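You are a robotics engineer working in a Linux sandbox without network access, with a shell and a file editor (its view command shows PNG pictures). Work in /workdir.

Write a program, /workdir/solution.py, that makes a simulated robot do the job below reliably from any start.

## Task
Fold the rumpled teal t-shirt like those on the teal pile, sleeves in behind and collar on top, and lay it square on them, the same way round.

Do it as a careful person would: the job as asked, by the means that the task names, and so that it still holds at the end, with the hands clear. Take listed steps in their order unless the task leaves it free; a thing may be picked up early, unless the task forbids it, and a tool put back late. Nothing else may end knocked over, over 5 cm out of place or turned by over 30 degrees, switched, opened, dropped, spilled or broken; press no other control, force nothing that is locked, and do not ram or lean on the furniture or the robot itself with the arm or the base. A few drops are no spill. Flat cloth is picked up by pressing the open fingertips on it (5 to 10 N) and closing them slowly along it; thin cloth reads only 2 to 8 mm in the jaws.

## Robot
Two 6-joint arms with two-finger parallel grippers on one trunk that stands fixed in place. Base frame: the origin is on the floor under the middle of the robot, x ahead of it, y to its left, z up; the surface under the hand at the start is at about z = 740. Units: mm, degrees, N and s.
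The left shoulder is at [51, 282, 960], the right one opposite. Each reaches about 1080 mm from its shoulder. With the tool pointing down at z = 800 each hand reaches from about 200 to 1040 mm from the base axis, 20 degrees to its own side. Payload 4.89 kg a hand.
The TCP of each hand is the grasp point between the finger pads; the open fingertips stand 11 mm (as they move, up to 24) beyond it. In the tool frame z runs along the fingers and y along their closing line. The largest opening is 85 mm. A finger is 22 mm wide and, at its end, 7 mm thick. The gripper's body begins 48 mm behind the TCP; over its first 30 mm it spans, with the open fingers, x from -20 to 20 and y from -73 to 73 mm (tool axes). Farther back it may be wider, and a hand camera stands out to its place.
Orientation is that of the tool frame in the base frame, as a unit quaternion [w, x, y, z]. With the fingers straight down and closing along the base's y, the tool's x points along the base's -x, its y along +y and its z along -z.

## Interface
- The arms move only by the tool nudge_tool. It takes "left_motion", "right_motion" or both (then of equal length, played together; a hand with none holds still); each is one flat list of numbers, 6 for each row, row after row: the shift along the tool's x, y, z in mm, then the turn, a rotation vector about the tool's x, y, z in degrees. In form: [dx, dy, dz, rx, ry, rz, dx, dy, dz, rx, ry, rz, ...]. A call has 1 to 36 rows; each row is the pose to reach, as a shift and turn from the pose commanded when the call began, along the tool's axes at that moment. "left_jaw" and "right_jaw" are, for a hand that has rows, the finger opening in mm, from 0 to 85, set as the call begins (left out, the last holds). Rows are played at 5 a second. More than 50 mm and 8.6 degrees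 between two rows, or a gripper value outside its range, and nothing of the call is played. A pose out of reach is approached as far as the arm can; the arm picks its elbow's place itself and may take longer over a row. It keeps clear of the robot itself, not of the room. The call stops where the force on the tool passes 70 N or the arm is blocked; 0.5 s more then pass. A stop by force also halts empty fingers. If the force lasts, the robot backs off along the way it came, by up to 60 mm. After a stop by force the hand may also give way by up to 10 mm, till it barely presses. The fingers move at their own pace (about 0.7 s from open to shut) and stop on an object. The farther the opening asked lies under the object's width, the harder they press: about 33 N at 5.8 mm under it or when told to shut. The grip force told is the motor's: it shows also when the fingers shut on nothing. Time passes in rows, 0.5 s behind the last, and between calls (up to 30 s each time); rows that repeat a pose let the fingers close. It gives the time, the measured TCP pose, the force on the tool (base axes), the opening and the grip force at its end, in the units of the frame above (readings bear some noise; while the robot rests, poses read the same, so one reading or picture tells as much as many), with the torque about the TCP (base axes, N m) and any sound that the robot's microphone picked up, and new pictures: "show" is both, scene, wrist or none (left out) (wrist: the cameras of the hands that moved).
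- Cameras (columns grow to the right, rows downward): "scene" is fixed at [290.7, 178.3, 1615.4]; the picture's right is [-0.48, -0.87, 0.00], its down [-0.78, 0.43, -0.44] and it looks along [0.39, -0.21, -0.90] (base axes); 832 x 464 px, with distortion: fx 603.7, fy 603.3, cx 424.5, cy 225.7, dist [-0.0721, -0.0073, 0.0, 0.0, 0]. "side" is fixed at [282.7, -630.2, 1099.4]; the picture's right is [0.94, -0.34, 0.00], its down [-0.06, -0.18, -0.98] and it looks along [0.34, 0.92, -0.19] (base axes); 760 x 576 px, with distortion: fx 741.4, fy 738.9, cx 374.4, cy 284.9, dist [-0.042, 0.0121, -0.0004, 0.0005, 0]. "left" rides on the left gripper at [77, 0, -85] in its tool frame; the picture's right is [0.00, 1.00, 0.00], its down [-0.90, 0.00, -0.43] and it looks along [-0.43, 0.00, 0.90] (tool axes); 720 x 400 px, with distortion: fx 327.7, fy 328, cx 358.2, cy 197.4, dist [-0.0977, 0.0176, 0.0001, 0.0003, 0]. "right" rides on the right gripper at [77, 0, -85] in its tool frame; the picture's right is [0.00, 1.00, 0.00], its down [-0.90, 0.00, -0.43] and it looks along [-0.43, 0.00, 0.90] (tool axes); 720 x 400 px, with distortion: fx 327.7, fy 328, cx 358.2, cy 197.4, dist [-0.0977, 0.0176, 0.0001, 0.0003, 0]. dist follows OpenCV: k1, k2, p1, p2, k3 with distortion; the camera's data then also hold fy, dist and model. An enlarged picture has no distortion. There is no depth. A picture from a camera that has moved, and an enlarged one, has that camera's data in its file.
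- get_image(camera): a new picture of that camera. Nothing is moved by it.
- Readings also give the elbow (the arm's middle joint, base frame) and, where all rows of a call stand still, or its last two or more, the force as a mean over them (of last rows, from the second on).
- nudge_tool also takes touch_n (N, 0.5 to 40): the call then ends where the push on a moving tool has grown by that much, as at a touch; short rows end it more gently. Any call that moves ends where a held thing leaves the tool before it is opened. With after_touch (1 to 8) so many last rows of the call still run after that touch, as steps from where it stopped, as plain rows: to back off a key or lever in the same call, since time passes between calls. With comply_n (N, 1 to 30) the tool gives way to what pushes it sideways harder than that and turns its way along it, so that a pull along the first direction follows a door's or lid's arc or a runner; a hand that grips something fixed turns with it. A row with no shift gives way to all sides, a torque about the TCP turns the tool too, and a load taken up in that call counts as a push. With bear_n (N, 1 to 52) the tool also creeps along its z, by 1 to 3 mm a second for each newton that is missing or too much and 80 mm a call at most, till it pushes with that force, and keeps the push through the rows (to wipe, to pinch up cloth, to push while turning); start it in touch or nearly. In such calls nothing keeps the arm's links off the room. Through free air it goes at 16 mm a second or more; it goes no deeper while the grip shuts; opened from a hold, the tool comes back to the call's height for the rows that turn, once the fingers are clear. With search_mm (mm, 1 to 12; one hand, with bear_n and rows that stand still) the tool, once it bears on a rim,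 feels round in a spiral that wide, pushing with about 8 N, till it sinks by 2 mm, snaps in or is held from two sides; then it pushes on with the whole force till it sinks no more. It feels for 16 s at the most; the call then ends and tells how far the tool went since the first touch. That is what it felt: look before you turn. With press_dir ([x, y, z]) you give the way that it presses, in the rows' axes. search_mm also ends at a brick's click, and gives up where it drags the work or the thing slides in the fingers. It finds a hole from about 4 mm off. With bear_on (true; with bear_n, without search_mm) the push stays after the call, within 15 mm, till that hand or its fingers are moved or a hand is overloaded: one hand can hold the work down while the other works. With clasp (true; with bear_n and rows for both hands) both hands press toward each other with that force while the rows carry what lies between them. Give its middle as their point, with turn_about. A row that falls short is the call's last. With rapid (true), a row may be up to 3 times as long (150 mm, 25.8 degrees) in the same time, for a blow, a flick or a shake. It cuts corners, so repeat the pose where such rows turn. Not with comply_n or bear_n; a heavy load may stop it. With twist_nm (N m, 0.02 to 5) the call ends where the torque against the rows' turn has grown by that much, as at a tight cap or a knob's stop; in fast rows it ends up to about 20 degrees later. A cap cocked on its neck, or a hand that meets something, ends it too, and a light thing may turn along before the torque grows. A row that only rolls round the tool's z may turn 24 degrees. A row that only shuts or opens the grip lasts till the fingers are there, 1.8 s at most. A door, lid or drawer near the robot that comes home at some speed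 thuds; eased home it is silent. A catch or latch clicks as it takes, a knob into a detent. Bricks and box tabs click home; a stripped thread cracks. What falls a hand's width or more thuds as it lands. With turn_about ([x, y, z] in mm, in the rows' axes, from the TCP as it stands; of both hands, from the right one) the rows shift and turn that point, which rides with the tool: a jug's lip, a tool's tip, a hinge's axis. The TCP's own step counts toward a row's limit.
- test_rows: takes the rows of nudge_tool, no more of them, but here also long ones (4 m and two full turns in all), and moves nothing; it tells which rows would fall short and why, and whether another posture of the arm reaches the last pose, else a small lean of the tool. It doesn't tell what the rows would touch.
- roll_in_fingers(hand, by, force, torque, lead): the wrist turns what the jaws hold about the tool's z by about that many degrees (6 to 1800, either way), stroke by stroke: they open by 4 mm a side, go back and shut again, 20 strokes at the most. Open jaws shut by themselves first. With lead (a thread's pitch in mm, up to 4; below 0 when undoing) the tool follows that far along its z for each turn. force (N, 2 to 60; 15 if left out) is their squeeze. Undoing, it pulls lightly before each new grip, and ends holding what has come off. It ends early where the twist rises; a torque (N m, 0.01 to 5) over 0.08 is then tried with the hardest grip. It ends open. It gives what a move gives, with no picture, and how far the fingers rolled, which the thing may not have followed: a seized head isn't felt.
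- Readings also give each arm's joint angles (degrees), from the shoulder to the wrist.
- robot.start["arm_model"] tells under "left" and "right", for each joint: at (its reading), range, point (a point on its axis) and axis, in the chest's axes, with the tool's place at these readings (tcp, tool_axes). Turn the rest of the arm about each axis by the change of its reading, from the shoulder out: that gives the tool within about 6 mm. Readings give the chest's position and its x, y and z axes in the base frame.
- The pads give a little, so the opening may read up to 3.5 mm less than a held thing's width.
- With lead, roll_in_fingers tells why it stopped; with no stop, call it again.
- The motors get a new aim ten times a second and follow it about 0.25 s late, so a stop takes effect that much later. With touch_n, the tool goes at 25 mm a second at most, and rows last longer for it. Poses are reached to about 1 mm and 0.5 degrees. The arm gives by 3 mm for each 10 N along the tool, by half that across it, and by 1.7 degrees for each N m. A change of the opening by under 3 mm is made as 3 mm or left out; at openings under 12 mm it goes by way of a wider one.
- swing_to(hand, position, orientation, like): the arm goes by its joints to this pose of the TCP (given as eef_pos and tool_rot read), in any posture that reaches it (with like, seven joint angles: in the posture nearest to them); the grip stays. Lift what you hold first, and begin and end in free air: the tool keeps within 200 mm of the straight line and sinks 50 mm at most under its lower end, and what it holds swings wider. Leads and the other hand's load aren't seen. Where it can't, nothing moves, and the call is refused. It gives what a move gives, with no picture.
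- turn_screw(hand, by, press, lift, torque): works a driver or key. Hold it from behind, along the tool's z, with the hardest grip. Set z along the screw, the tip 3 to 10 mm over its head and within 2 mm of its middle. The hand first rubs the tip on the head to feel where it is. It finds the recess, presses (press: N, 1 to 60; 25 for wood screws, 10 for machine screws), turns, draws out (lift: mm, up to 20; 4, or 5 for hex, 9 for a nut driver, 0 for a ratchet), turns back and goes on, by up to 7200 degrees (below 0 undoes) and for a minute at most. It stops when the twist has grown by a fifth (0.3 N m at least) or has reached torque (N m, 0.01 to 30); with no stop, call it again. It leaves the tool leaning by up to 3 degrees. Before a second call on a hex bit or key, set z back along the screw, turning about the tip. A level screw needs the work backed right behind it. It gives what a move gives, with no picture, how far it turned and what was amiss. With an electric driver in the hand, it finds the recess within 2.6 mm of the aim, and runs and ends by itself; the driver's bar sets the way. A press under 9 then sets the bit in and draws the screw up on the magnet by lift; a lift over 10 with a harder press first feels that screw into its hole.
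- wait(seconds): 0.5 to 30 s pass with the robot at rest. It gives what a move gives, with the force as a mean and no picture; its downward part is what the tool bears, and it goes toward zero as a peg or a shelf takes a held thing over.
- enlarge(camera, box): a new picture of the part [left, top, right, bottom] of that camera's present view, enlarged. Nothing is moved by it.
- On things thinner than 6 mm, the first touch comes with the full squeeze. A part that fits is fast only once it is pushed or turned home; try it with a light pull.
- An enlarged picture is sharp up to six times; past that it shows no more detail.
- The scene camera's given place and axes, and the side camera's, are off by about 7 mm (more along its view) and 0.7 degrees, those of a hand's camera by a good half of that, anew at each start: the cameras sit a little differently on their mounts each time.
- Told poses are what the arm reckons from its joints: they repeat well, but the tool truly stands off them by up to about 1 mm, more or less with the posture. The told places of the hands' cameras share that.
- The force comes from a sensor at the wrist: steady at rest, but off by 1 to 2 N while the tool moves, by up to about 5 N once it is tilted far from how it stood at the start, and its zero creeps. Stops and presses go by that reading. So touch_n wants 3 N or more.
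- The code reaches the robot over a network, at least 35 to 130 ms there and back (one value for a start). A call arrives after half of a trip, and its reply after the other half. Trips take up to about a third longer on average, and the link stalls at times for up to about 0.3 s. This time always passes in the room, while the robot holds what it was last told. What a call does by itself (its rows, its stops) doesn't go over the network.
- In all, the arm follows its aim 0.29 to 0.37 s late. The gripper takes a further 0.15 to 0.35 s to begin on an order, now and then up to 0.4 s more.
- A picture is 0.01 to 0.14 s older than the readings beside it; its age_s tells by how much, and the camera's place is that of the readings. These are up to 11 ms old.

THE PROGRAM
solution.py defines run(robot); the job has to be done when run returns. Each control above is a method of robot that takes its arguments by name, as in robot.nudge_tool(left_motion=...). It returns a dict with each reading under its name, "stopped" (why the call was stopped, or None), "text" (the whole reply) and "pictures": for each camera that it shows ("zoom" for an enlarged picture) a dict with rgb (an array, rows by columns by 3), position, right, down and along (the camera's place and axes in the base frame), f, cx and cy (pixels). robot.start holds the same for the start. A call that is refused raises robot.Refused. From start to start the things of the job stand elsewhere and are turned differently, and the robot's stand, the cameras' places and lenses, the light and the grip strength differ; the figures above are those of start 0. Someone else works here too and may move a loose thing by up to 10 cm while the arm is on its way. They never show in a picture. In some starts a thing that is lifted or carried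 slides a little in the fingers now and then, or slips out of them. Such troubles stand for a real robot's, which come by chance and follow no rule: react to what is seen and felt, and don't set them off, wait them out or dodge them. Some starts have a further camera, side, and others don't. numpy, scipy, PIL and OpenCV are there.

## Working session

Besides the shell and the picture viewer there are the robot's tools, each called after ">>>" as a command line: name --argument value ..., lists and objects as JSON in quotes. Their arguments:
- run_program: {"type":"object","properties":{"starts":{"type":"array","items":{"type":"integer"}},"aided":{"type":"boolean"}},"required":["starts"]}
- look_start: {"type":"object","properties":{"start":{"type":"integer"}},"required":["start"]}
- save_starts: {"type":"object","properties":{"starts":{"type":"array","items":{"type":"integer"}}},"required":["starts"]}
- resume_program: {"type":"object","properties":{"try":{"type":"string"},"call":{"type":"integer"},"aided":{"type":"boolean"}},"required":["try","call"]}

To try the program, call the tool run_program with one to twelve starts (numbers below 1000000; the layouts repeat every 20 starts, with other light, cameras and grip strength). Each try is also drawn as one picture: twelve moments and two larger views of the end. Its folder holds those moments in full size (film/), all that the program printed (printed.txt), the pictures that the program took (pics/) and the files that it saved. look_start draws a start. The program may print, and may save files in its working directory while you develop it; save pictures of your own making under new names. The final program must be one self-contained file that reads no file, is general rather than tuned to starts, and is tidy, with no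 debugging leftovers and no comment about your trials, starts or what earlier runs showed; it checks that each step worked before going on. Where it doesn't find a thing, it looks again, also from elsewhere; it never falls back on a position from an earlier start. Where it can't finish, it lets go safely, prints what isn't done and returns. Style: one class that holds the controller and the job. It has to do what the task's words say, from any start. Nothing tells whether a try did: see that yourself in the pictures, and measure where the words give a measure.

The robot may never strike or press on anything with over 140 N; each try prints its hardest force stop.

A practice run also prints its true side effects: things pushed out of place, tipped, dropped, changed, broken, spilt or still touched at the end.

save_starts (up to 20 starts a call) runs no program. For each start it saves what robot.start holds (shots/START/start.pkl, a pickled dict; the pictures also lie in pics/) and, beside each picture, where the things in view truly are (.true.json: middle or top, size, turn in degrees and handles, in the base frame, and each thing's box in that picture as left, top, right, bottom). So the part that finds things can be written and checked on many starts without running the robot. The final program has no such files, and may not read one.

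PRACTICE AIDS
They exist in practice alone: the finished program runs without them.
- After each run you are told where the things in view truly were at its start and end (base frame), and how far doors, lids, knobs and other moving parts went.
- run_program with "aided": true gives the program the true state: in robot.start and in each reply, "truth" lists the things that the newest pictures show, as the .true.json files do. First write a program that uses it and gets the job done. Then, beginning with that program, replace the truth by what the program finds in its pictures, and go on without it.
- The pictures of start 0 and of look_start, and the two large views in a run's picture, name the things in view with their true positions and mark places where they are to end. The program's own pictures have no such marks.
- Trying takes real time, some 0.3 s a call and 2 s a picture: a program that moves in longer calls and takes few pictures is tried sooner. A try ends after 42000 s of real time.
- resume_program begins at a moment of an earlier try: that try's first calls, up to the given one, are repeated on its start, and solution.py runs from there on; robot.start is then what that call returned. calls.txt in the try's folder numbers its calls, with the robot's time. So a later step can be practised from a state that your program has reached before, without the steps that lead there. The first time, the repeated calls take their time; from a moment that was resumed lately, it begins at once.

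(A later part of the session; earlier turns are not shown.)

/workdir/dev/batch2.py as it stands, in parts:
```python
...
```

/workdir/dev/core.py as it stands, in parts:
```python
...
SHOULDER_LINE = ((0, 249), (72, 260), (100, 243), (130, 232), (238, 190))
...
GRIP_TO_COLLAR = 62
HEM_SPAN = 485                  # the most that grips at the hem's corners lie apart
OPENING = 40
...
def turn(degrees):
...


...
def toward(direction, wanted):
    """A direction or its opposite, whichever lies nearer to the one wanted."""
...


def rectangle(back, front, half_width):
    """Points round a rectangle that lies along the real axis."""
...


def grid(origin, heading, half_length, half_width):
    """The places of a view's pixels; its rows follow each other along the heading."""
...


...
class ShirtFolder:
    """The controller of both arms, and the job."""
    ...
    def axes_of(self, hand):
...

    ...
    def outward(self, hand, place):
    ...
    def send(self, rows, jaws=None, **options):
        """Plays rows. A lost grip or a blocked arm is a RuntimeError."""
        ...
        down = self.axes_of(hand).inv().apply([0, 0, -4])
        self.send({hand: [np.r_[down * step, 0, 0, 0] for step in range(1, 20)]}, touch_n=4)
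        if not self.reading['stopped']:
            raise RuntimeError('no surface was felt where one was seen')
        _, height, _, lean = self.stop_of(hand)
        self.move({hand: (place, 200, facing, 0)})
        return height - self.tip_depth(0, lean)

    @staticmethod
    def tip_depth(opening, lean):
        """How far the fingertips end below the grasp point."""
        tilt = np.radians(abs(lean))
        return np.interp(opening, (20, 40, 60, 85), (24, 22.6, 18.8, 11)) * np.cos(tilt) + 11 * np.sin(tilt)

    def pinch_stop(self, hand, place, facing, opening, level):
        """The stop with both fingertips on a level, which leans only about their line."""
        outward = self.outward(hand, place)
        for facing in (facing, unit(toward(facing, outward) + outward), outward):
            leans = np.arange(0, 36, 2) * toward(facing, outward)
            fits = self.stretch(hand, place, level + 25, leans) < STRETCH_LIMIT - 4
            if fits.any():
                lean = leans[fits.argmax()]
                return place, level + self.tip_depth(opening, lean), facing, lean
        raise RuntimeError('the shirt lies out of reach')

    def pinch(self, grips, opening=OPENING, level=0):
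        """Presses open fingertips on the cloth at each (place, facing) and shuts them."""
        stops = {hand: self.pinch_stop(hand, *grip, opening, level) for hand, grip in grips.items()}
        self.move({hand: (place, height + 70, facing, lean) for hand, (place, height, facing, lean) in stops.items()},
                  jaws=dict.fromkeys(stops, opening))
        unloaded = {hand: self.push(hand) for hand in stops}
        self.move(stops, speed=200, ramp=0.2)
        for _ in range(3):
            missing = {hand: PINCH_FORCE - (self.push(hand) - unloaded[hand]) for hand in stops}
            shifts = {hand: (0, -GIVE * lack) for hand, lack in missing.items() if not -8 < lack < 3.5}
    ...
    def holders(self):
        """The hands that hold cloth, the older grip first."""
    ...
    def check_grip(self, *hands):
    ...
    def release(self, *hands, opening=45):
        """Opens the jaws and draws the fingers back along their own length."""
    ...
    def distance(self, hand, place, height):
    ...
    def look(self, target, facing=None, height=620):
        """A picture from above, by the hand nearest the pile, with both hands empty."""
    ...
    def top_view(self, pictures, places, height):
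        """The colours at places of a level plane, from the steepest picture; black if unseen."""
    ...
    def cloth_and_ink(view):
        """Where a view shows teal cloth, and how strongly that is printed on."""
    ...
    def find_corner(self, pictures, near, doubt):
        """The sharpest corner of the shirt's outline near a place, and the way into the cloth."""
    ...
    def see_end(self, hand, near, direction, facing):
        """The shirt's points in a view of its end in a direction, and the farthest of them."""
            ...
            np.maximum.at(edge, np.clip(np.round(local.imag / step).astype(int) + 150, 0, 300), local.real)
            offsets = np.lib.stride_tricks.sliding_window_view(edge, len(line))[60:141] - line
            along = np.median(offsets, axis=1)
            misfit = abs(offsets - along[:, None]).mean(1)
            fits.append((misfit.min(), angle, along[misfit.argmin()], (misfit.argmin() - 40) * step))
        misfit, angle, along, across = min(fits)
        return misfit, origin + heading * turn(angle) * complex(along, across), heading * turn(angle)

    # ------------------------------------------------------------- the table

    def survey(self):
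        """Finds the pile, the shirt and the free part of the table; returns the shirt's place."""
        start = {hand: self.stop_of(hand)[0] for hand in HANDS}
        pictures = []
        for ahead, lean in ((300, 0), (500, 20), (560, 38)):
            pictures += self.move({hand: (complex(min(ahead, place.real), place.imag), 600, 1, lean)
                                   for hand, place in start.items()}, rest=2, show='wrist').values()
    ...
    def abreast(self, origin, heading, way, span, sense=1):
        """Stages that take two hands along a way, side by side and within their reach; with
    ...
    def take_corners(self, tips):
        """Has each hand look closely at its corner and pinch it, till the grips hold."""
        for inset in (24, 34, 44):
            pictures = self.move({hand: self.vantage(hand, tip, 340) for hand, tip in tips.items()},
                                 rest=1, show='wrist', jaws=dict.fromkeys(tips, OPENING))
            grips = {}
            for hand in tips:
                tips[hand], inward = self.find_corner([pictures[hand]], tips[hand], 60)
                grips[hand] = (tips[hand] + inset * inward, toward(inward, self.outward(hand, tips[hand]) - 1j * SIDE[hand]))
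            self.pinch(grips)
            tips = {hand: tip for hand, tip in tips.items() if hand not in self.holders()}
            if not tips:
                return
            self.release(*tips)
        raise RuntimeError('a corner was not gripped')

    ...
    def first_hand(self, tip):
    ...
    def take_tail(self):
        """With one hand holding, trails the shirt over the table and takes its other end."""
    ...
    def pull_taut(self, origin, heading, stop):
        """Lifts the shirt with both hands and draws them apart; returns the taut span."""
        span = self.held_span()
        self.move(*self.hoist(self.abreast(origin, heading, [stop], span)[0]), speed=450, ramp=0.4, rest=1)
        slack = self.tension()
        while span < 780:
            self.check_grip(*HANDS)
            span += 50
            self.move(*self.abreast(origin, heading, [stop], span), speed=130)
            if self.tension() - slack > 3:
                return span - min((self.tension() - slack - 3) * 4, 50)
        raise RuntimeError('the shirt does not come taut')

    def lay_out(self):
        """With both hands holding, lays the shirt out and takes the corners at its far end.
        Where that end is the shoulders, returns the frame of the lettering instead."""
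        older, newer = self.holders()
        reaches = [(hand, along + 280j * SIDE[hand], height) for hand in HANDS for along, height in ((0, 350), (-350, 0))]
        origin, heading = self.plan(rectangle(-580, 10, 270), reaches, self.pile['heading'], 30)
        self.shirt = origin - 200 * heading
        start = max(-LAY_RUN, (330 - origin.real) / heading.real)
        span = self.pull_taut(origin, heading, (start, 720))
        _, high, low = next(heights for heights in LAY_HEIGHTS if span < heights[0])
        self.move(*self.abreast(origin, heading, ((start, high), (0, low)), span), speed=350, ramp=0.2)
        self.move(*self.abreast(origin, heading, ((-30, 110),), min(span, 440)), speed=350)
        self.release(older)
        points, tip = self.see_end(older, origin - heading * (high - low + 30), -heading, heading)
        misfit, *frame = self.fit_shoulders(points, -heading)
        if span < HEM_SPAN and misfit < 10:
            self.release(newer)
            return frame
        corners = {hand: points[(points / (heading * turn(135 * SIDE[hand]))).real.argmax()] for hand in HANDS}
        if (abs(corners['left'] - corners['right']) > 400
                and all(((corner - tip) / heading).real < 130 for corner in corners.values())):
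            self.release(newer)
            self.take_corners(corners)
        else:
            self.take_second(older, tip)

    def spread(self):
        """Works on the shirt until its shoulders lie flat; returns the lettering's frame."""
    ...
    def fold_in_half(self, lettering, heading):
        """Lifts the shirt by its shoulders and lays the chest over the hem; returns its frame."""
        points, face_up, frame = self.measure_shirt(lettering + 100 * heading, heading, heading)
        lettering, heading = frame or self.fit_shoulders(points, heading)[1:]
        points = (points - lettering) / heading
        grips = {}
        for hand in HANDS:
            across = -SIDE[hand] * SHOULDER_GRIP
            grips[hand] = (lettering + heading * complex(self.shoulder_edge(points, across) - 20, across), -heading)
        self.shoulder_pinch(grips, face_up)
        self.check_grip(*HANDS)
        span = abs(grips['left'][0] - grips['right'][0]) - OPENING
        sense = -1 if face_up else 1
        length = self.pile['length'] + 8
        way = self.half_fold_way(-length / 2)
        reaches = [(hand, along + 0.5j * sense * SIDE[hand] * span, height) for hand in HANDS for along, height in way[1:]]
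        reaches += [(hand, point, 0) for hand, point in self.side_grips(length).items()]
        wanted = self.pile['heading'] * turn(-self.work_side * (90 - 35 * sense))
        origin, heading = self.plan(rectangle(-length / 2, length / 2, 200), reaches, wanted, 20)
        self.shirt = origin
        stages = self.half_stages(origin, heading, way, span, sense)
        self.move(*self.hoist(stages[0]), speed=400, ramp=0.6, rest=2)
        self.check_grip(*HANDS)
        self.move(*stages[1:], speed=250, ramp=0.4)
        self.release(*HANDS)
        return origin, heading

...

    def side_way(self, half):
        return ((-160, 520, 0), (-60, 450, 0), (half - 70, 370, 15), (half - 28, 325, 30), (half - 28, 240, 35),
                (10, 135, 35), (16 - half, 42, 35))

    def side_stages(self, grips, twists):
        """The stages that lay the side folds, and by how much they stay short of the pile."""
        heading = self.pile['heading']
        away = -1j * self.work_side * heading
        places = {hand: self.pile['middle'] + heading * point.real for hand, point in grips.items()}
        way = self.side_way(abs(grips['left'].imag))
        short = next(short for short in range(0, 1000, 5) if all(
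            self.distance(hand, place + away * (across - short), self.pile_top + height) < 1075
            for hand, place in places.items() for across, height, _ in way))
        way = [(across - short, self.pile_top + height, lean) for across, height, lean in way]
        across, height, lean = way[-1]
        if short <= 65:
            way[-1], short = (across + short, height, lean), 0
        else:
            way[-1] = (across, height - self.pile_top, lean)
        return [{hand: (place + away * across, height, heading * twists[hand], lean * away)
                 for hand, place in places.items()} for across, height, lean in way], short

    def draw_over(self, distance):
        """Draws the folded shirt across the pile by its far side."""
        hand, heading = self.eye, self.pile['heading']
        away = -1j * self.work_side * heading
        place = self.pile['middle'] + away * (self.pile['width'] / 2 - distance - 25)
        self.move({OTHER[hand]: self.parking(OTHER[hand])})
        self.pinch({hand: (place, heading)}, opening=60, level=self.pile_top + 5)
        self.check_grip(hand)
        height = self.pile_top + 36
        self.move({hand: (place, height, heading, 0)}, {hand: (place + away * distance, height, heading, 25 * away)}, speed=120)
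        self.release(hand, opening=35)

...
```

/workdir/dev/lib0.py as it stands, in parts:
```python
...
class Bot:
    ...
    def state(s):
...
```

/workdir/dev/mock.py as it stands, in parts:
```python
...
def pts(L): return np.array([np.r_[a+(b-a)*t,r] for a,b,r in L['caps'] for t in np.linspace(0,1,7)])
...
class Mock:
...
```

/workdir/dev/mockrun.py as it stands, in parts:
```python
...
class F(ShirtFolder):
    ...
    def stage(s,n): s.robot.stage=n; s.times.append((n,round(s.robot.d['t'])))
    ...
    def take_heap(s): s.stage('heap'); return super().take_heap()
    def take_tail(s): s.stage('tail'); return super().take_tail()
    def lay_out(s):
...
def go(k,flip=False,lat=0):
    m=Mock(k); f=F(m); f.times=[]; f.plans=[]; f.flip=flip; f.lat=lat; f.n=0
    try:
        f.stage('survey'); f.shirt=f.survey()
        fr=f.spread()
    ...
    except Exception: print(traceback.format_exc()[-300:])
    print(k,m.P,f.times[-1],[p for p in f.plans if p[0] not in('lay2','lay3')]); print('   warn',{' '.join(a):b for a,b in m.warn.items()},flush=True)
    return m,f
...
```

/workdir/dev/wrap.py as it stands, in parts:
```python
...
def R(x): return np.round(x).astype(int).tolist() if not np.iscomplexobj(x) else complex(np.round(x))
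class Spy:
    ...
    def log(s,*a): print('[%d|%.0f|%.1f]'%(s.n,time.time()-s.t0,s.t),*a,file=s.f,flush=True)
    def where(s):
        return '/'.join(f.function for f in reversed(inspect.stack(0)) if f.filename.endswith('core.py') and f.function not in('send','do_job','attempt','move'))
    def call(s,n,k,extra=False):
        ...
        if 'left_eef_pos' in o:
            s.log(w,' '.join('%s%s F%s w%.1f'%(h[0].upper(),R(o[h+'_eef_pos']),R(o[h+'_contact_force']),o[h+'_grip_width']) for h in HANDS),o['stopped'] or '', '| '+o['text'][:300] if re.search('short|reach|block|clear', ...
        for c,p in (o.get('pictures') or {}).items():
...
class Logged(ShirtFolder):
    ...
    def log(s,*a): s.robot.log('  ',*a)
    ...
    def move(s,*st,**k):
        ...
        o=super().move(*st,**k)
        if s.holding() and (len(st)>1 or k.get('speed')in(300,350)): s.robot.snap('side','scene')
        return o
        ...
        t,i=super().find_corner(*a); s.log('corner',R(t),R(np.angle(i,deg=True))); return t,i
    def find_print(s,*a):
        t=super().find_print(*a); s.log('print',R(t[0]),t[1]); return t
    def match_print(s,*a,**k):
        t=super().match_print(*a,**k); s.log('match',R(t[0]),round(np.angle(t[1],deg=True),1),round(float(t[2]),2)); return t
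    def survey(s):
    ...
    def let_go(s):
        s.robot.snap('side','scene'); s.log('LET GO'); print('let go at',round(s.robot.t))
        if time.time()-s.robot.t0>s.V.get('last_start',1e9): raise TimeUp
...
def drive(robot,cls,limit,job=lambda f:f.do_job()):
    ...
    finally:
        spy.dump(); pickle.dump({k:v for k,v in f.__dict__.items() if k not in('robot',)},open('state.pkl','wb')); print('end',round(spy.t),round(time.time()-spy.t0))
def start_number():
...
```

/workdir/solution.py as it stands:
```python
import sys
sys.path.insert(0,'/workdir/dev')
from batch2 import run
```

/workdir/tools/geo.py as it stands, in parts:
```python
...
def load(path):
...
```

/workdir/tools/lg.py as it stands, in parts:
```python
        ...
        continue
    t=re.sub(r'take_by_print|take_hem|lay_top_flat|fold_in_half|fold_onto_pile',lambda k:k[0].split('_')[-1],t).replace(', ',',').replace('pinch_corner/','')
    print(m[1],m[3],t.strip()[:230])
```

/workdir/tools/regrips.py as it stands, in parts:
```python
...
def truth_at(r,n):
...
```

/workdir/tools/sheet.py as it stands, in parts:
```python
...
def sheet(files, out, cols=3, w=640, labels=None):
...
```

```bash
cd /workdir; python3 - <<'E'
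s=open('dev/core.py').read()
i=s.index("    def side_way"); j=s.index("    def draw_over")
s=s[:i]+'''    def side_way(self, half):
        """(across, height, lean of the near hand, lean of the far hand)"""
        return ((-160, 520, 0, 45), (-60, 450, 0, 45), (half - 70, 370, 10, 45), (half - 28, 325, 20, 45),
                (half - 28, 240, 20, 45), (10, 135, 30, 40), (16 - half, 42, 35, 35))

    def side_stages(self, grips, twists):
        """The stages that lay the side folds, and by how much they stay short of the pile."""
        heading = self.pile['heading']
        away = -1j * self.work_side * heading
        places = {hand: self.pile['middle'] + heading * point.real for hand, point in grips.items()}
        way = np.array(self.side_way(abs(grips['left'].imag)), float) + (0, self.pile_top, 0, 0)
        short = next(short for short in range(0, 1000, 5) if all(
            self.distance(hand, place + away * (way[:, 0] - short), way[:, 1]).max() < 1078 for hand, place in places.items()))
        if short <= 50:
            way[:-1, 0] -= short
            short = 0
        else:
            short += 20
            way[:, 0] -= short
            way[-1, 1] -= self.pile_top
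        return [{hand: (place + away * across, height, heading * twists[hand], away * (near if hand == self.eye else far))
                 for hand, place in places.items()} for across, height, near, far in way], short

'''+s[j:]
s=s.replace("rectangle(-length / 2, length / 2, 200)","rectangle(-length / 2, length / 2, 225)")
open('dev/core.py','w').write(s)
s=open('dev/mockrun.py').read()
s=s.replace("    def take_tail(s)","    def first_hand(s,t): return s.eye if s.flip else super().first_hand(t)\n    def take_tail(s)")
s=s.replace("[p for p in f.plans if p[0] not in('lay2','lay3')]","*['%s %s %s'%(p+('',))[:3] for p in f.plans if p[0] not in('lay2','lay3','len')]").replace("print('   warn',{' '.join(a):b for a,b in m.warn.items()},flush=True)","print('   warn',*['%s %s'%(' '.join(a),str(b).replace(' ','')) for a,b in m.warn.items() if b[0]>5 and a[0]!='survey'],flush=True)")
open('dev/mockrun.py','w').write(s)
E
python3 dev/mockrun.py 0 2 4 10 16 17 14 13 6 3 1
```

```text
0 (650+386j) ('end', 146) tail (266-670j) -45 lay1 (362-446j) 0 half (26-382j) 105 short 0 
   warn pile arms close (12,121,-40,476,-158,-40,476)
0 (650+386j) ('end', 147) tail (234-238j) 45 lay1 (362-446j) 0 half (58-414j) 75 short 0 
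   warn half right clutter (11,12,-404,75,123,-767,75) pile arms close (12,121,-40,476,-158,-40,476)
2 (450+386j) ('end', 146) tail (242-718j) -55 lay1 (370-446j) 0 half (82-446j) 105 short 0 
   warn
2 (450+386j) ('end', 146) tail (322-270j) 45 lay1 (370-446j) 0 half (98-430j) 75 short 0 
   warn half right clutter (12,21,-406,75,132,-769,75)
4 (550+386j) ('end', 146) tail (270-670j) -45 lay1 (366-446j) 0 half (62-430j) 105 short 0 
   warn
4 (550+386j) ('end', 147) tail (238-254j) 45 lay1 (366-446j) 0 half (78-462j) 55 short 0 
   warn half right clutter (12,15,-406,75,128,-769,75)
10 (800+386j) ('end', 148) tail (260-718j) -45 lay1 (292-446j) 0 half (-76-350j) 105 short 0 
   warn pile arms close (25,121,-184,559,-156,-184,559)
10 (800+386j) ('end', 149) tail (244-238j) 35 lay1 (292-446j) 0 half (-44-414j) 75 short 0 
   warn half right clutter (10,-57,-403,75,53,-767,75) pile arms close (24,120,-185,559,-155,-184,559)
16 (700+436j) ('end', 147) tail (264-672j) -45 lay1 (360-448j) 0 half (8-384j) 105 short 0 
   warn
16 (700+436j) ('end', 148) tail (248-240j) 45 lay1 (360-448j) 0 half (24-432j) 75 short 0 
   warn half right clutter (12,10,-405,75,121,-768,75)
17 (750+436j) ('end', 147) tail (278-688j) -45 lay1 (326-448j) 0 half (-42-384j) 105 short 0 
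   warn
17 (750+436j) ('end', 148) tail (278-272j) 35 lay1 (326-448j) 0 half (-10-448j) 75 short 0 
   warn half right clutter (12,-23,-405,75,87,-769,75)
14 (800+436j) ('end', 160) tail (244-704j) -45 lay1 (292-448j) 0 half (-60-368j) 105 short 95 
   warn pile arms close (23,120,-255,559,-157,-255,559)
14 (800+436j) ('end', 161) tail (212-208j) 45 lay1 (292-448j) 0 half (-44-464j) 75 short 95 
   warn half right clutter (12,-57,-405,75,53,-769,75) pile arms close (22,119,-255,558,-156,-255,558)
13 (750+486j) ('end', 160) tail (262-722j) -45 lay1 (326-450j) 0 half (-26-418j) 105 short 115 
   warn
13 (750+486j) ('end', 162) tail (246-242j) 45 lay1 (326-450j) 0 half (-10-498j) 75 short 115 
   warn half right clutter (14,-23,-407,75,87,-771,75)
6 (700+536j) ('end', 160) tail (248-740j) -45 lay1 (360-452j) 0 half (8-468j) 105 short 140 
   warn
6 (700+536j) ('end', 161) tail (248-244j) 45 lay1 (360-452j) 0 half (24-532j) 75 short 140 
   warn lay1 right clutter (6,352,-128,259,352,-775,259) half right clutter (19,9,-413,75,122,-775,75)
3 (750+586j) ('end', 162) tail (278-726j) -35 lay1 (326-454j) 0 half (-26-502j) 105 short 215 
   warn lay1 right clutter (13,318,-130,260,318,-777,260) lay2 right clutter (6,318,-155,260,318,-752,259)
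3 (750+586j) ('end', 161) tail (246-246j) 45 lay1 (326-454j) 0 half (-26-566j) 75 short 215 
   warn lay1 right clutter (13,318,-130,260,318,-777,259) lay2 right clutter (6,318,-154,260,318,-753,259) half right clutter (22,-24,-415,75,88,-778,75) pile right clutter (32,140,-488,30,69,-755,30)
1 (600+736j) ('end', 163) tail (332-700j) -25 lay1 (364-444j) 0 half (12-508j) 105 short 295 
   warn lay1 right clutter (52,333,-224,110,333,-663,109) lay2 right clutter (52,333,-223,110,334,-664,109) lay3 right clutter (52,334,-223,110,334,-663,109) pile arms close (10,121,-416,531,-156,-416,531)
1 (600+736j) ('end', 162) tail (252-252j) 45 lay1 (364-444j) 0 half (60-508j) 35 short 295 
   warn lay1 right clutter (52,333,-224,109,334,-664,110) lay2 right clutter (52,333,-223,109,334,-663,110) lay3 right clutter (52,334,-223,109,334,-664,109) half right clutter (9,23,-427,166,68,-818,147) pile arms close (10,121,-416,531,-156,-416,531)
[('survey', 0), ('heap', 27), ('tail', 38), ('lay1', 52), ('lay2', 72), ('lay3', 97), ('half', 110), ('pile', 129), ('end', 163)]
```

```bash
cd /workdir; python3 - <<'E'
s=open('dev/core.py').read()
def rep(a,b):
    global s
    assert a in s,a
    s=s.replace(a,b)
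rep("((-160, 520, 0, 45), (-60, 450, 0, 45),","((-130, 515, -12, 45), (-60, 450, -8, 45),")
rep("((-30, 110),)","((0, 170),)")
i=s.index("    @staticmethod\n    def fit_shoulders"); j=s.index("    # ------------------------------------------------------------- the table")
s=s[:i]+'''    @staticmethod
    def fit_shoulders(points, origin, heading):
        """Fits the shoulder line to the far edge of points whose middle line runs near the
        one given: the mean misfit, and the place and heading of the lettering."""
        step = 4
        line = np.interp(abs(np.arange(-200, 201, step)), *np.transpose(SHOULDER_LINE))
        fits = []
        for angle in range(-12, 13):
            local = (points - origin) / (heading * turn(angle))
            edge = np.full(133, -1000.0)
            np.maximum.at(edge, np.clip(np.round(local.imag / step).astype(int) + 66, 0, 132), local.real)
            offsets = np.lib.stride_tricks.sliding_window_view(edge[1:-1], len(line)) - line
            along = np.median(offsets, axis=1)
            misfit = abs(offsets - along[:, None]).mean(1)
            fits.append((misfit.min(), angle, along[misfit.argmin()], (misfit.argmin() - 15) * step))
        misfit, angle, along, across = min(fits)
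        return misfit, origin + heading * turn(angle) * complex(along, across), heading * turn(angle)

'''+s[j:]
rep("self.fit_shoulders(points, -heading)","self.fit_shoulders(points, origin - 300 * heading, -heading)")
rep("self.fit_shoulders(points, heading)[1:]","self.fit_shoulders(points, lettering + 200 * heading, heading)[1:]")
open('dev/core.py','w').write(s)
E
python3 dev/mockrun.py 0 2 10 17 14 6 3 1
```

```text
0 (650+386j) ('end', 145) tail (266-670j) -45 lay1 (362-446j) 0 half (26-382j) 105 short 0 
   warn pile arms close (15,121,-61,490,-158,-61,490)
0 (650+386j) ('end', 146) tail (234-238j) 45 lay1 (362-446j) 0 half (58-414j) 75 short 0 
   warn pile arms close (15,121,-61,490,-158,-61,490)
2 (450+386j) ('end', 144) tail (242-718j) -55 lay1 (370-446j) 0 half (82-446j) 105 short 0 
   warn
2 (450+386j) ('end', 145) tail (322-270j) 45 lay1 (370-446j) 0 half (98-430j) 75 short 0 
   warn
10 (800+386j) ('end', 147) tail (260-718j) -45 lay1 (292-446j) 0 half (-76-350j) 105 short 0 
   warn
10 (800+386j) ('end', 147) tail (244-238j) 35 lay1 (292-446j) 0 half (-44-414j) 75 short 0 
   warn
17 (750+436j) ('end', 146) tail (278-688j) -45 lay1 (326-448j) 0 half (-42-384j) 105 short 0 
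   warn
17 (750+436j) ('end', 147) tail (278-272j) 35 lay1 (326-448j) 0 half (-10-448j) 75 short 0 
   warn
14 (800+436j) ('end', 159) tail (244-704j) -45 lay1 (292-448j) 0 half (-60-368j) 105 short 95 
   warn
14 (800+436j) ('end', 160) tail (212-208j) 45 lay1 (292-448j) 0 half (-44-464j) 75 short 95 
   warn
6 (700+536j) ('end', 159) tail (248-740j) -45 lay1 (360-452j) 0 half (8-468j) 105 short 140 
   warn
6 (700+536j) ('end', 160) tail (248-244j) 45 lay1 (360-452j) 0 half (24-532j) 75 short 140 
   warn
3 (750+586j) ('end', 161) tail (278-726j) -35 lay1 (326-454j) 0 half (-26-502j) 105 short 215 
   warn
3 (750+586j) ('end', 160) tail (246-246j) 45 lay1 (326-454j) 0 half (-26-566j) 75 short 215 
   warn pile right clutter (32,140,-488,30,69,-755,30)
1 (600+736j) ('end', 161) tail (332-700j) -25 lay1 (364-444j) 0 half (12-508j) 105 short 295 
   warn lay1 right clutter (34,363,-224,169,363,-663,169) lay2 right clutter (34,363,-224,170,363,-663,169) lay3 right clutter (34,364,-223,169,364,-663,169) pile arms close (22,121,-413,542,-156,-413,542)
1 (600+736j) ('end', 161) tail (252-252j) 45 lay1 (364-444j) 0 half (60-508j) 35 short 295 
   warn lay1 right clutter (34,364,-224,169,364,-664,170) lay2 right clutter (34,364,-224,169,363,-663,169) lay3 right clutter (34,363,-223,170,364,-664,169) pile arms close (22,121,-413,542,-156,-413,542)
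[('survey', 0), ('heap', 27), ('tail', 38), ('lay1', 52), ('lay2', 72), ('lay3', 96), ('half', 109), ('pile', 127), ('end', 161)]
```

```bash
cd /workdir; python3 - <<'E'
import json,glob
for k,P in ((0,650+386j),(1,600+736j),(3,750+586j),(6,700+536j),(12,850-250j)):
    T={}
    for f in glob.glob(f'shots/{k}/pics/*.true.json'):
        for t in json.load(open(f))['things']: T[t['name']+str([round(v) for v in t.get('centre',t.get('top'))])]=t
    print(k,[(t['name'][:14],[round(a-b) for a,b in zip(t.get('centre',t.get('top')),(P.real,P.imag,740))],[round(v) for v in t.get('size',[])]) for t in T.values()])
E
```

```text
0 [('teal t-shirt', [25, -388, 39], []), ('folded teal t-', [0, 0, 29], [286, 372, 20]), ('folded teal t-', [6, -8, 9], [286, 372, 20])]
1 [('teal t-shirt', [-36, -347, 39], []), ('orange remover', [80, -856, 50], [32, 32, 100]), ('yellow cloth', [-122, -890, 22], []), ('green tape rol', [12, -891, 9], [46, 46, 19]), ('red dust blowe', [0, -981, 60], [47, 47, 120]), ('blue spray bot', [80, -986, 59], [40, 40, 118]), ('folded teal t-', [0, 0, 29], [286, 372, 20]), ('folded teal t-', [6, -8, 9], [286, 372, 20])]
3 [('teal t-shirt', [-7, -383, 39], []), ('folded teal t-', [0, 0, 29], [286, 372, 20]), ('folded teal t-', [6, -8, 9], [286, 372, 20]), ('yellow cloth', [-122, -890, 22], [])]
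6 [('teal t-shirt', [-96, -412, 39], []), ('folded teal t-', [0, 0, 29], [286, 372, 20]), ('folded teal t-', [6, -8, 9], [286, 372, 20]), ('yellow cloth', [-122, -890, 22], [])]
12 [('teal t-shirt', [-320, -232, 39], [])]
```

View /workdir/shots/1/pics/000_scene.png

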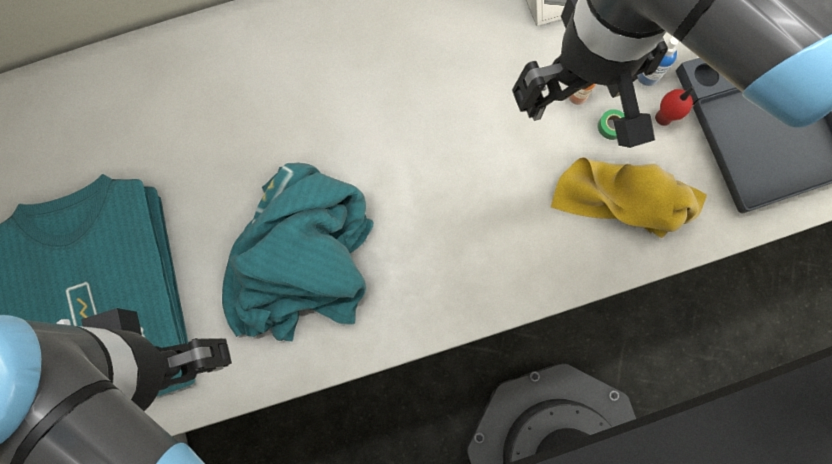

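```bash
cd /workdir; python3 - <<'E'
s=open('dev/wrap.py').read()
s=s.replace("""    def find_print(s,*a):
        t=super().find_print(*a); s.log('print',R(t[0]),t[1]); return t
""","""    def see_end(s,*a):
        p,t=super().see_end(*a); s.log('end',R(t),'expected',R(a[1])); return p,t
    def pull_taut(s,*a):
        o=super().pull_taut(*a); s.log('TAUT',round(o),s.holders()); s.story.append('T%d'%o); s.robot.snap('side','scene'); return o
    def fit_shoulders(s,*a):
        o=super().fit_shoulders(*a); s.log('fit',round(o[0],1),R(o[1]),R(np.angle(o[2],deg=True))); return o
    def take_heap(s): s.story.append('heap'); return super().take_heap()
    def take_tail(s): s.story.append('tail'); return super().take_tail()
    def fold_in_half(s,*a): s.story.append('half'); return super().fold_in_half(*a)
    def fold_onto_pile(s,*a): s.story.append('pile'); return super().fold_onto_pile(*a)
    def note(s,t): s.log('TROUBLE',t); s.story.append('!'+str(t)[:28]); s.robot.snap('side','scene')
    story=[]
""")
s=s.replace("""s.robot.snap('side','scene'); s.log('LET GO'); print('let go at',round(s.robot.t))""","s.log('LET GO')")
s=s.replace("(len(st)>1 or k.get('speed')in(300,350))","k.get('speed')in(120,250,350,380,400)")
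s=s.replace("print('end',round(spy.t),round(time.time()-spy.t0))","print(*f.story,'end',round(spy.t),round(time.time()-spy.t0))")
s=s.replace("""'| '+o['text'][:300] if re.search('short|reach|block|clear',o.get('text','')) else ''""","""*['| '+l[:160] for l in o.get('text','').split('\\n') if re.search('short|reach|block|clear',l)]""")
s=s.replace("not in('send','do_job','attempt','move')","not in('send','do_job','spread','move')")
open('dev/wrap.py','w').write(s)
s=open('tools/lg.py').read()
s=s.replace("take_by_print|take_hem|lay_top_flat|","take_\\w+|").replace("pinch_corner/","")
open('tools/lg.py','w').write(s)
E
cat > dev/batch3.py <<'E'
from wrap import *
VAR={0:dict(split=1),5:dict(long=1),7:dict(left=1),8:dict(left=1,lean=(34,45),split=1),2:{},10:{},17:dict(split=1),14:dict(drag='y'),13:dict(drag='press'),6:dict(drag='x'),3:dict(drag='y'),1:dict(drag='x')}
class F(Logged):
    min_lean=0
    def first_hand(s,t): return s.eye if s.V.get('left') else super().first_hand(t)
    def check_half(s,p,f,c):
        s.log('half fold',round(f),'collar',round(c),'length',round(c-f),round(s.pile['length'])); s.story.append('L%d'%(c-f))
        if abs(c-f-s.pile['length'])>60: raise RuntimeError('half length')
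    def shoulder_edge(s,pts,across):
        if across<0: s.log('top edge',[round(pts.real[abs(pts.imag-a)<3].max(initial=-999)) for a in range(-320,321,40)])
        return super().shoulder_edge(pts,across)
    def pinch_stop(s,hand,place,facing,opening,level):
        if s.min_lean: l=s.min_lean*toward(facing,s.outward(hand,place)); return place,level+s.tip_depth(opening,l),facing,l
        return super().pinch_stop(hand,place,facing,opening,level)
    def shoulder_pinch(s,g,up):
        s.up=up; s.story.append('up' if up else 'down')
        if not up: s.min_lean=s.V.get('lean',(0,0))[0]
        try: s.pinch(g)
        finally: s.min_lean=0
    def half_stages(s,origin,heading,*a):
        st=s.abreast(origin,heading,*a); l=0 if s.up else s.V.get('lean',(0,0))[1]
        return [{h:(*v[:3],-l*heading) for h,v in x.items()} for x in st]
    def side_way(s,half):
        w=super().side_way(half)
        return w[:3]+((half+24,280,35,45),(half+5,250,35,45))+w[5:] if s.V.get('long') else w
    def offset(s,short=0):
        h=s.pile['heading']; away=-1j*s.work_side*h
        places=grid(s.pile['lettering']-short*away,h,200,200)
        ink=s.cloth_and_ink(s.top_view(s.look(s.pile['middle']-short*away,h),places,s.pile_top+12))[1]
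        p,t,sc=s.match_print(places,ink); o=(p-s.pile['lettering'])/h; s.log('OFFSET',R(o),round(np.angle(t/h,deg=True),1)); s.story.append('off%s'%R(o)); return -(o*h/away).real,sc
    def draw_over(s,d):
        m,sc=s.offset(d); s.robot.snap('side','scene')
        if sc>.6 and abs(m-d)<45: d=m
        mode=s.V.get('drag','y'); hand,h=s.eye,s.pile['heading']; away=-1j*s.work_side*h
        if mode=='y': return super().draw_over(d)
        place=s.pile['middle']+away*(s.pile['width']/2-d-25)
        if mode=='x':
            s.pinch({hand:(place,away)},opening=50,level=s.pile_top+5); s.check_grip(hand); z=s.pile_top+36
            s.move({hand:(place,z,away,0)},{hand:(place+away*d,z,away,25*away)},speed=120); s.release(hand,opening=45)
        else:
            l=20*away; z=s.pile_top+8+s.tip_depth(85,l)
            s.move({hand:(place,z+80,away,l)},jaws={hand:85}); s.move({hand:(place,z,away,l)},speed=200)
            inv=s.axes_of(hand).inv(); n=int(d/16)+1
            s.send({hand:[[0]*6]*3+[np.r_[inv.apply([(away*x).real,(away*x).imag,0]),0,0,0] for x in np.linspace(0,d,n+1)[1:]]},bear_n=5)
            s.robot.snap('side','scene'); s.release(hand,opening=85)
    def do_job(s):
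        s.shirt=s.survey()
        for _ in range(4):
            try: s.fold_onto_pile(*s.fold_in_half(*s.spread())); s.offset(); return
            except RuntimeError as t: s.note(t); s.let_go()
def run(robot):
    F.V=dict(VAR.get(start_number()%20,VAR[0]),last_start=7000)
    drive(robot,F,11000)
E
cat > /tmp/m3.py <<'E'
import sys,os; sys.path.insert(0,'/workdir/dev'); os.makedirs('/tmp/mk',exist_ok=True); os.chdir('/tmp/mk')
import importlib,mockrun,wrap; B=importlib.import_module(sys.argv[1])
from mock import Mock
class Sp(wrap.Spy):
    def __getattr__(s,n): return getattr(s.r,n) if n in('P','E','draw','d','stage') else super().__getattr__(n)
    def __setattr__(s,n,v): setattr(s.r,n,v) if n in('stage','taut') else object.__setattr__(s,n,v)
    def snap(s,*c): pass
class G(mockrun.F,B.F):
    note=B.F.note
    def fold_in_half(s,*a): s.stage('half'); return super().fold_in_half(*a)
    def fold_onto_pile(s,*a): s.stage('pile'); return super().fold_onto_pile(*a)
for k in map(int,sys.argv[2:]):
    m=Mock(k); G.V=B.VAR[k]; f=G(Sp(m,1e9)); f.story=[]; f.times=[]; f.plans=[]; f.flip=bool(G.V.get('left')); f.lat=0; f.n=0; m.stage='survey'
    f.do_job(); print(k,*f.story,round(m.d['t']),{' '.join(a):b for a,b in m.warn.items() if b[0]>5 and a[0]!='survey'})
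E
python3 /tmp/m3.py batch3 0 5 7 8 13 6 3
```

```text
0 heap tail T715 T650 T464 half up pile off(-2+0j) 151 {'pile arms close': (9, 121, -36, 474, -158, -36, 474)}
5 heap tail T715 T650 T464 half up pile off(-2+0j) 149 {'pile arms close': (12, 120, -57, 487, -158, -57, 487)}
7 heap tail T715 T650 T479 half down pile off(-2+0j) 148 {'pile arms close': (10, 120, -60, 490, -155, -60, 490)}
8 heap tail T715 T650 T479 half down pile off(-2+0j) 151 {'half right reach': (17, -75, -253, 668, 253, -341, 668), 'half arms close': (17, -109, -381, 551, 219, -469, 551)}
13 heap tail T715 T650 T479 half up pile off(-2-3j) off(-2+0j) 158 {}
6 heap tail T715 T650 T478 half up pile off(-2-4j) off(-2+0j) 163 {}
3 heap tail T715 T648 T479 half up pile off(-30-15j) off(-2+0j) 164 {}
```

```bash
cd /workdir; sed -i 's/^HEM_SPAN = 485 /HEM_SPAN = 515 /; s/^        span = self.held_span()$/        span = self.held_span() - 25/' dev/core.py; sed -i 's/return \[{h:(\*v\[:3\],-l\*heading) for h,v in x.items()} for x in st\]/return [{h:(*v[:3],-l*min(1,.4+.3*i)*heading) for h,v in x.items()} for i,x in enumerate(st)]/' dev/batch3.py; python3 /tmp/m3.py batch3 8 1; cat > /tmp/h.py <<'E'
import sys,pickle,re,time; sys.path[:0]=['/workdir/dev','/workdir/tools']
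from core import *; from regrips import truth_at; import top as T; from sheet import sheet
L=[]
for k in (0,2,4,5,7,8,9,10,16,17,18,19):
    r=f'008_start{k}'; f=ShirtFolder.__new__(ShirtFolder); f.__dict__.update(pickle.load(open(f'/workdir/runs/{r}/state.pkl','rb')))
    idx=pickle.load(open(f'/workdir/runs/{r}/index.pkl','rb')); n,w,t,c=[i for i in idx if 'print/look' in i[1]][0]
    pic=dict(c,rgb=cv2.imread(f'/workdir/runs/{r}/{n}')[...,::-1].copy()); tr=truth_at(r,int(n[1:4])); c0=complex(*tr['centre'][:2])
    t0=time.time(); tip,inw=f.find_corner([pic],c0,400); dt=time.time()-t0
    print(k,[round(abs(complex(*q[:2])-tip)) for q in tr['own_corners']],round(dt,2),round(abs(tip-f.shoulder['right'])),end=' | ')
    im=T.top(r,int(n[1:4]),c0,745,220,1.5,1.4); cv2.arrowedLine(im,T.px(tip,c0,220,1.5),T.px(tip+24*inw,c0,220,1.5),(0,0,255),1); L.append(im)
sheet(L,'/workdir/view/a.png',6,260,['']*12)
E
python3 /tmp/h.py
```

```text
8 heap tail T720 T645 T454 half down pile off(-2+0j) 151 {}
1 heap tail T720 T645 T449 half up pile off(78-489j) off(-2+0j) 166 {'lay1 right clutter': (34, 363, -224, 169, 364, -663, 169), 'lay2 right clutter': (35, 364, -223, 170, 363, -664, 169), 'lay3 right clutter': (34, 363, -224, 169, 364, -664, 169), 'pile arms close': (21, 121, -413, 542, -156, -413, 542)}
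0 [6, 82, 155, 96] 0.08 732 | 2 [12, 91, 163, 101] 0.07 511 | 4 [7, 83, 155, 97] 0.07 641 | 5 [5, 84, 158, 95] 0.06 576 | 7 [9, 92, 165, 94] 0.06 581 | 8 [6, 89, 164, 92] 0.06 667 | 9 [5, 88, 162, 92] 0.07 711 | 10 [4, 83, 156, 94] 0.07 687 | 16 [4, 83, 160, 85] 0.08 659 | 17 [10, 90, 167, 86] 0.07 736 | 18 [8, 90, 165, 92] 0.07 661 | 19 [9, 91, 165, 93] 0.07 606 | 
```

View /workdir/view/a.png

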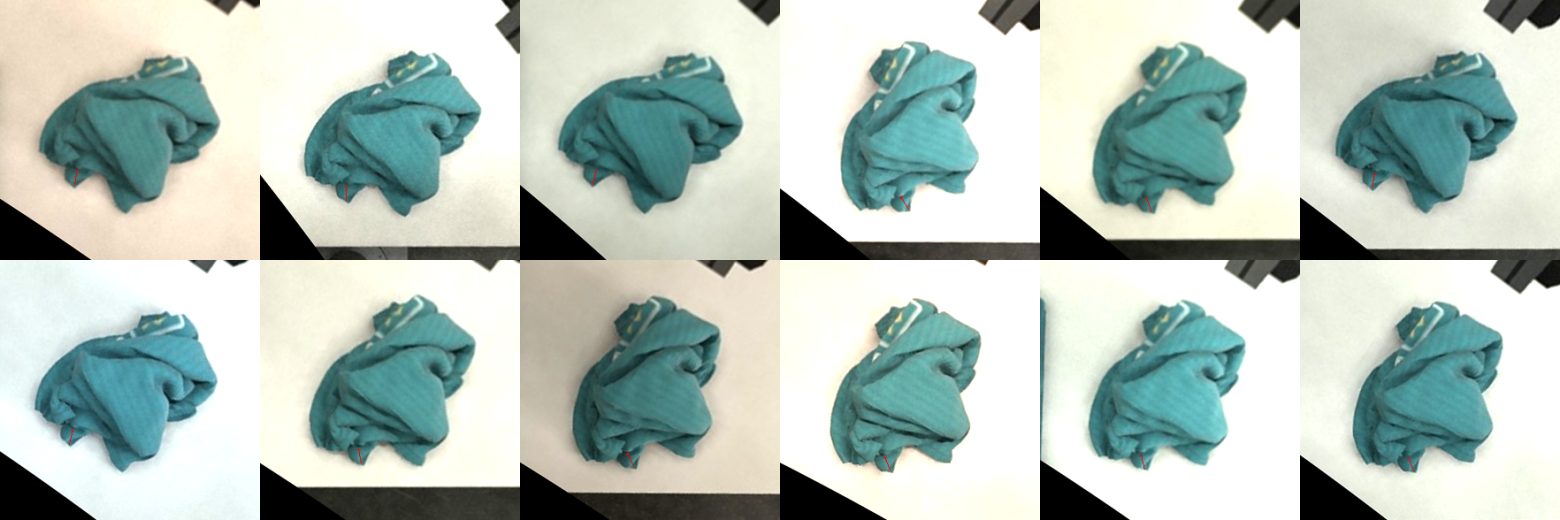

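```bash
cd /workdir; sed -i 's/for inset in (24, 34, 44):/for inset in (19, 27, 35):/' dev/core.py; printf "import sys\nsys.path.insert(0,'/workdir/dev')\nfrom batch3 import run\n" > solution.py; python3 /tmp/m3.py batch3 0
```

```text
0 heap tail T721 T646 T450 half up pile off(-2+0j) 152 {'pile arms close': (9, 121, -36, 474, -158, -36, 474)}
```

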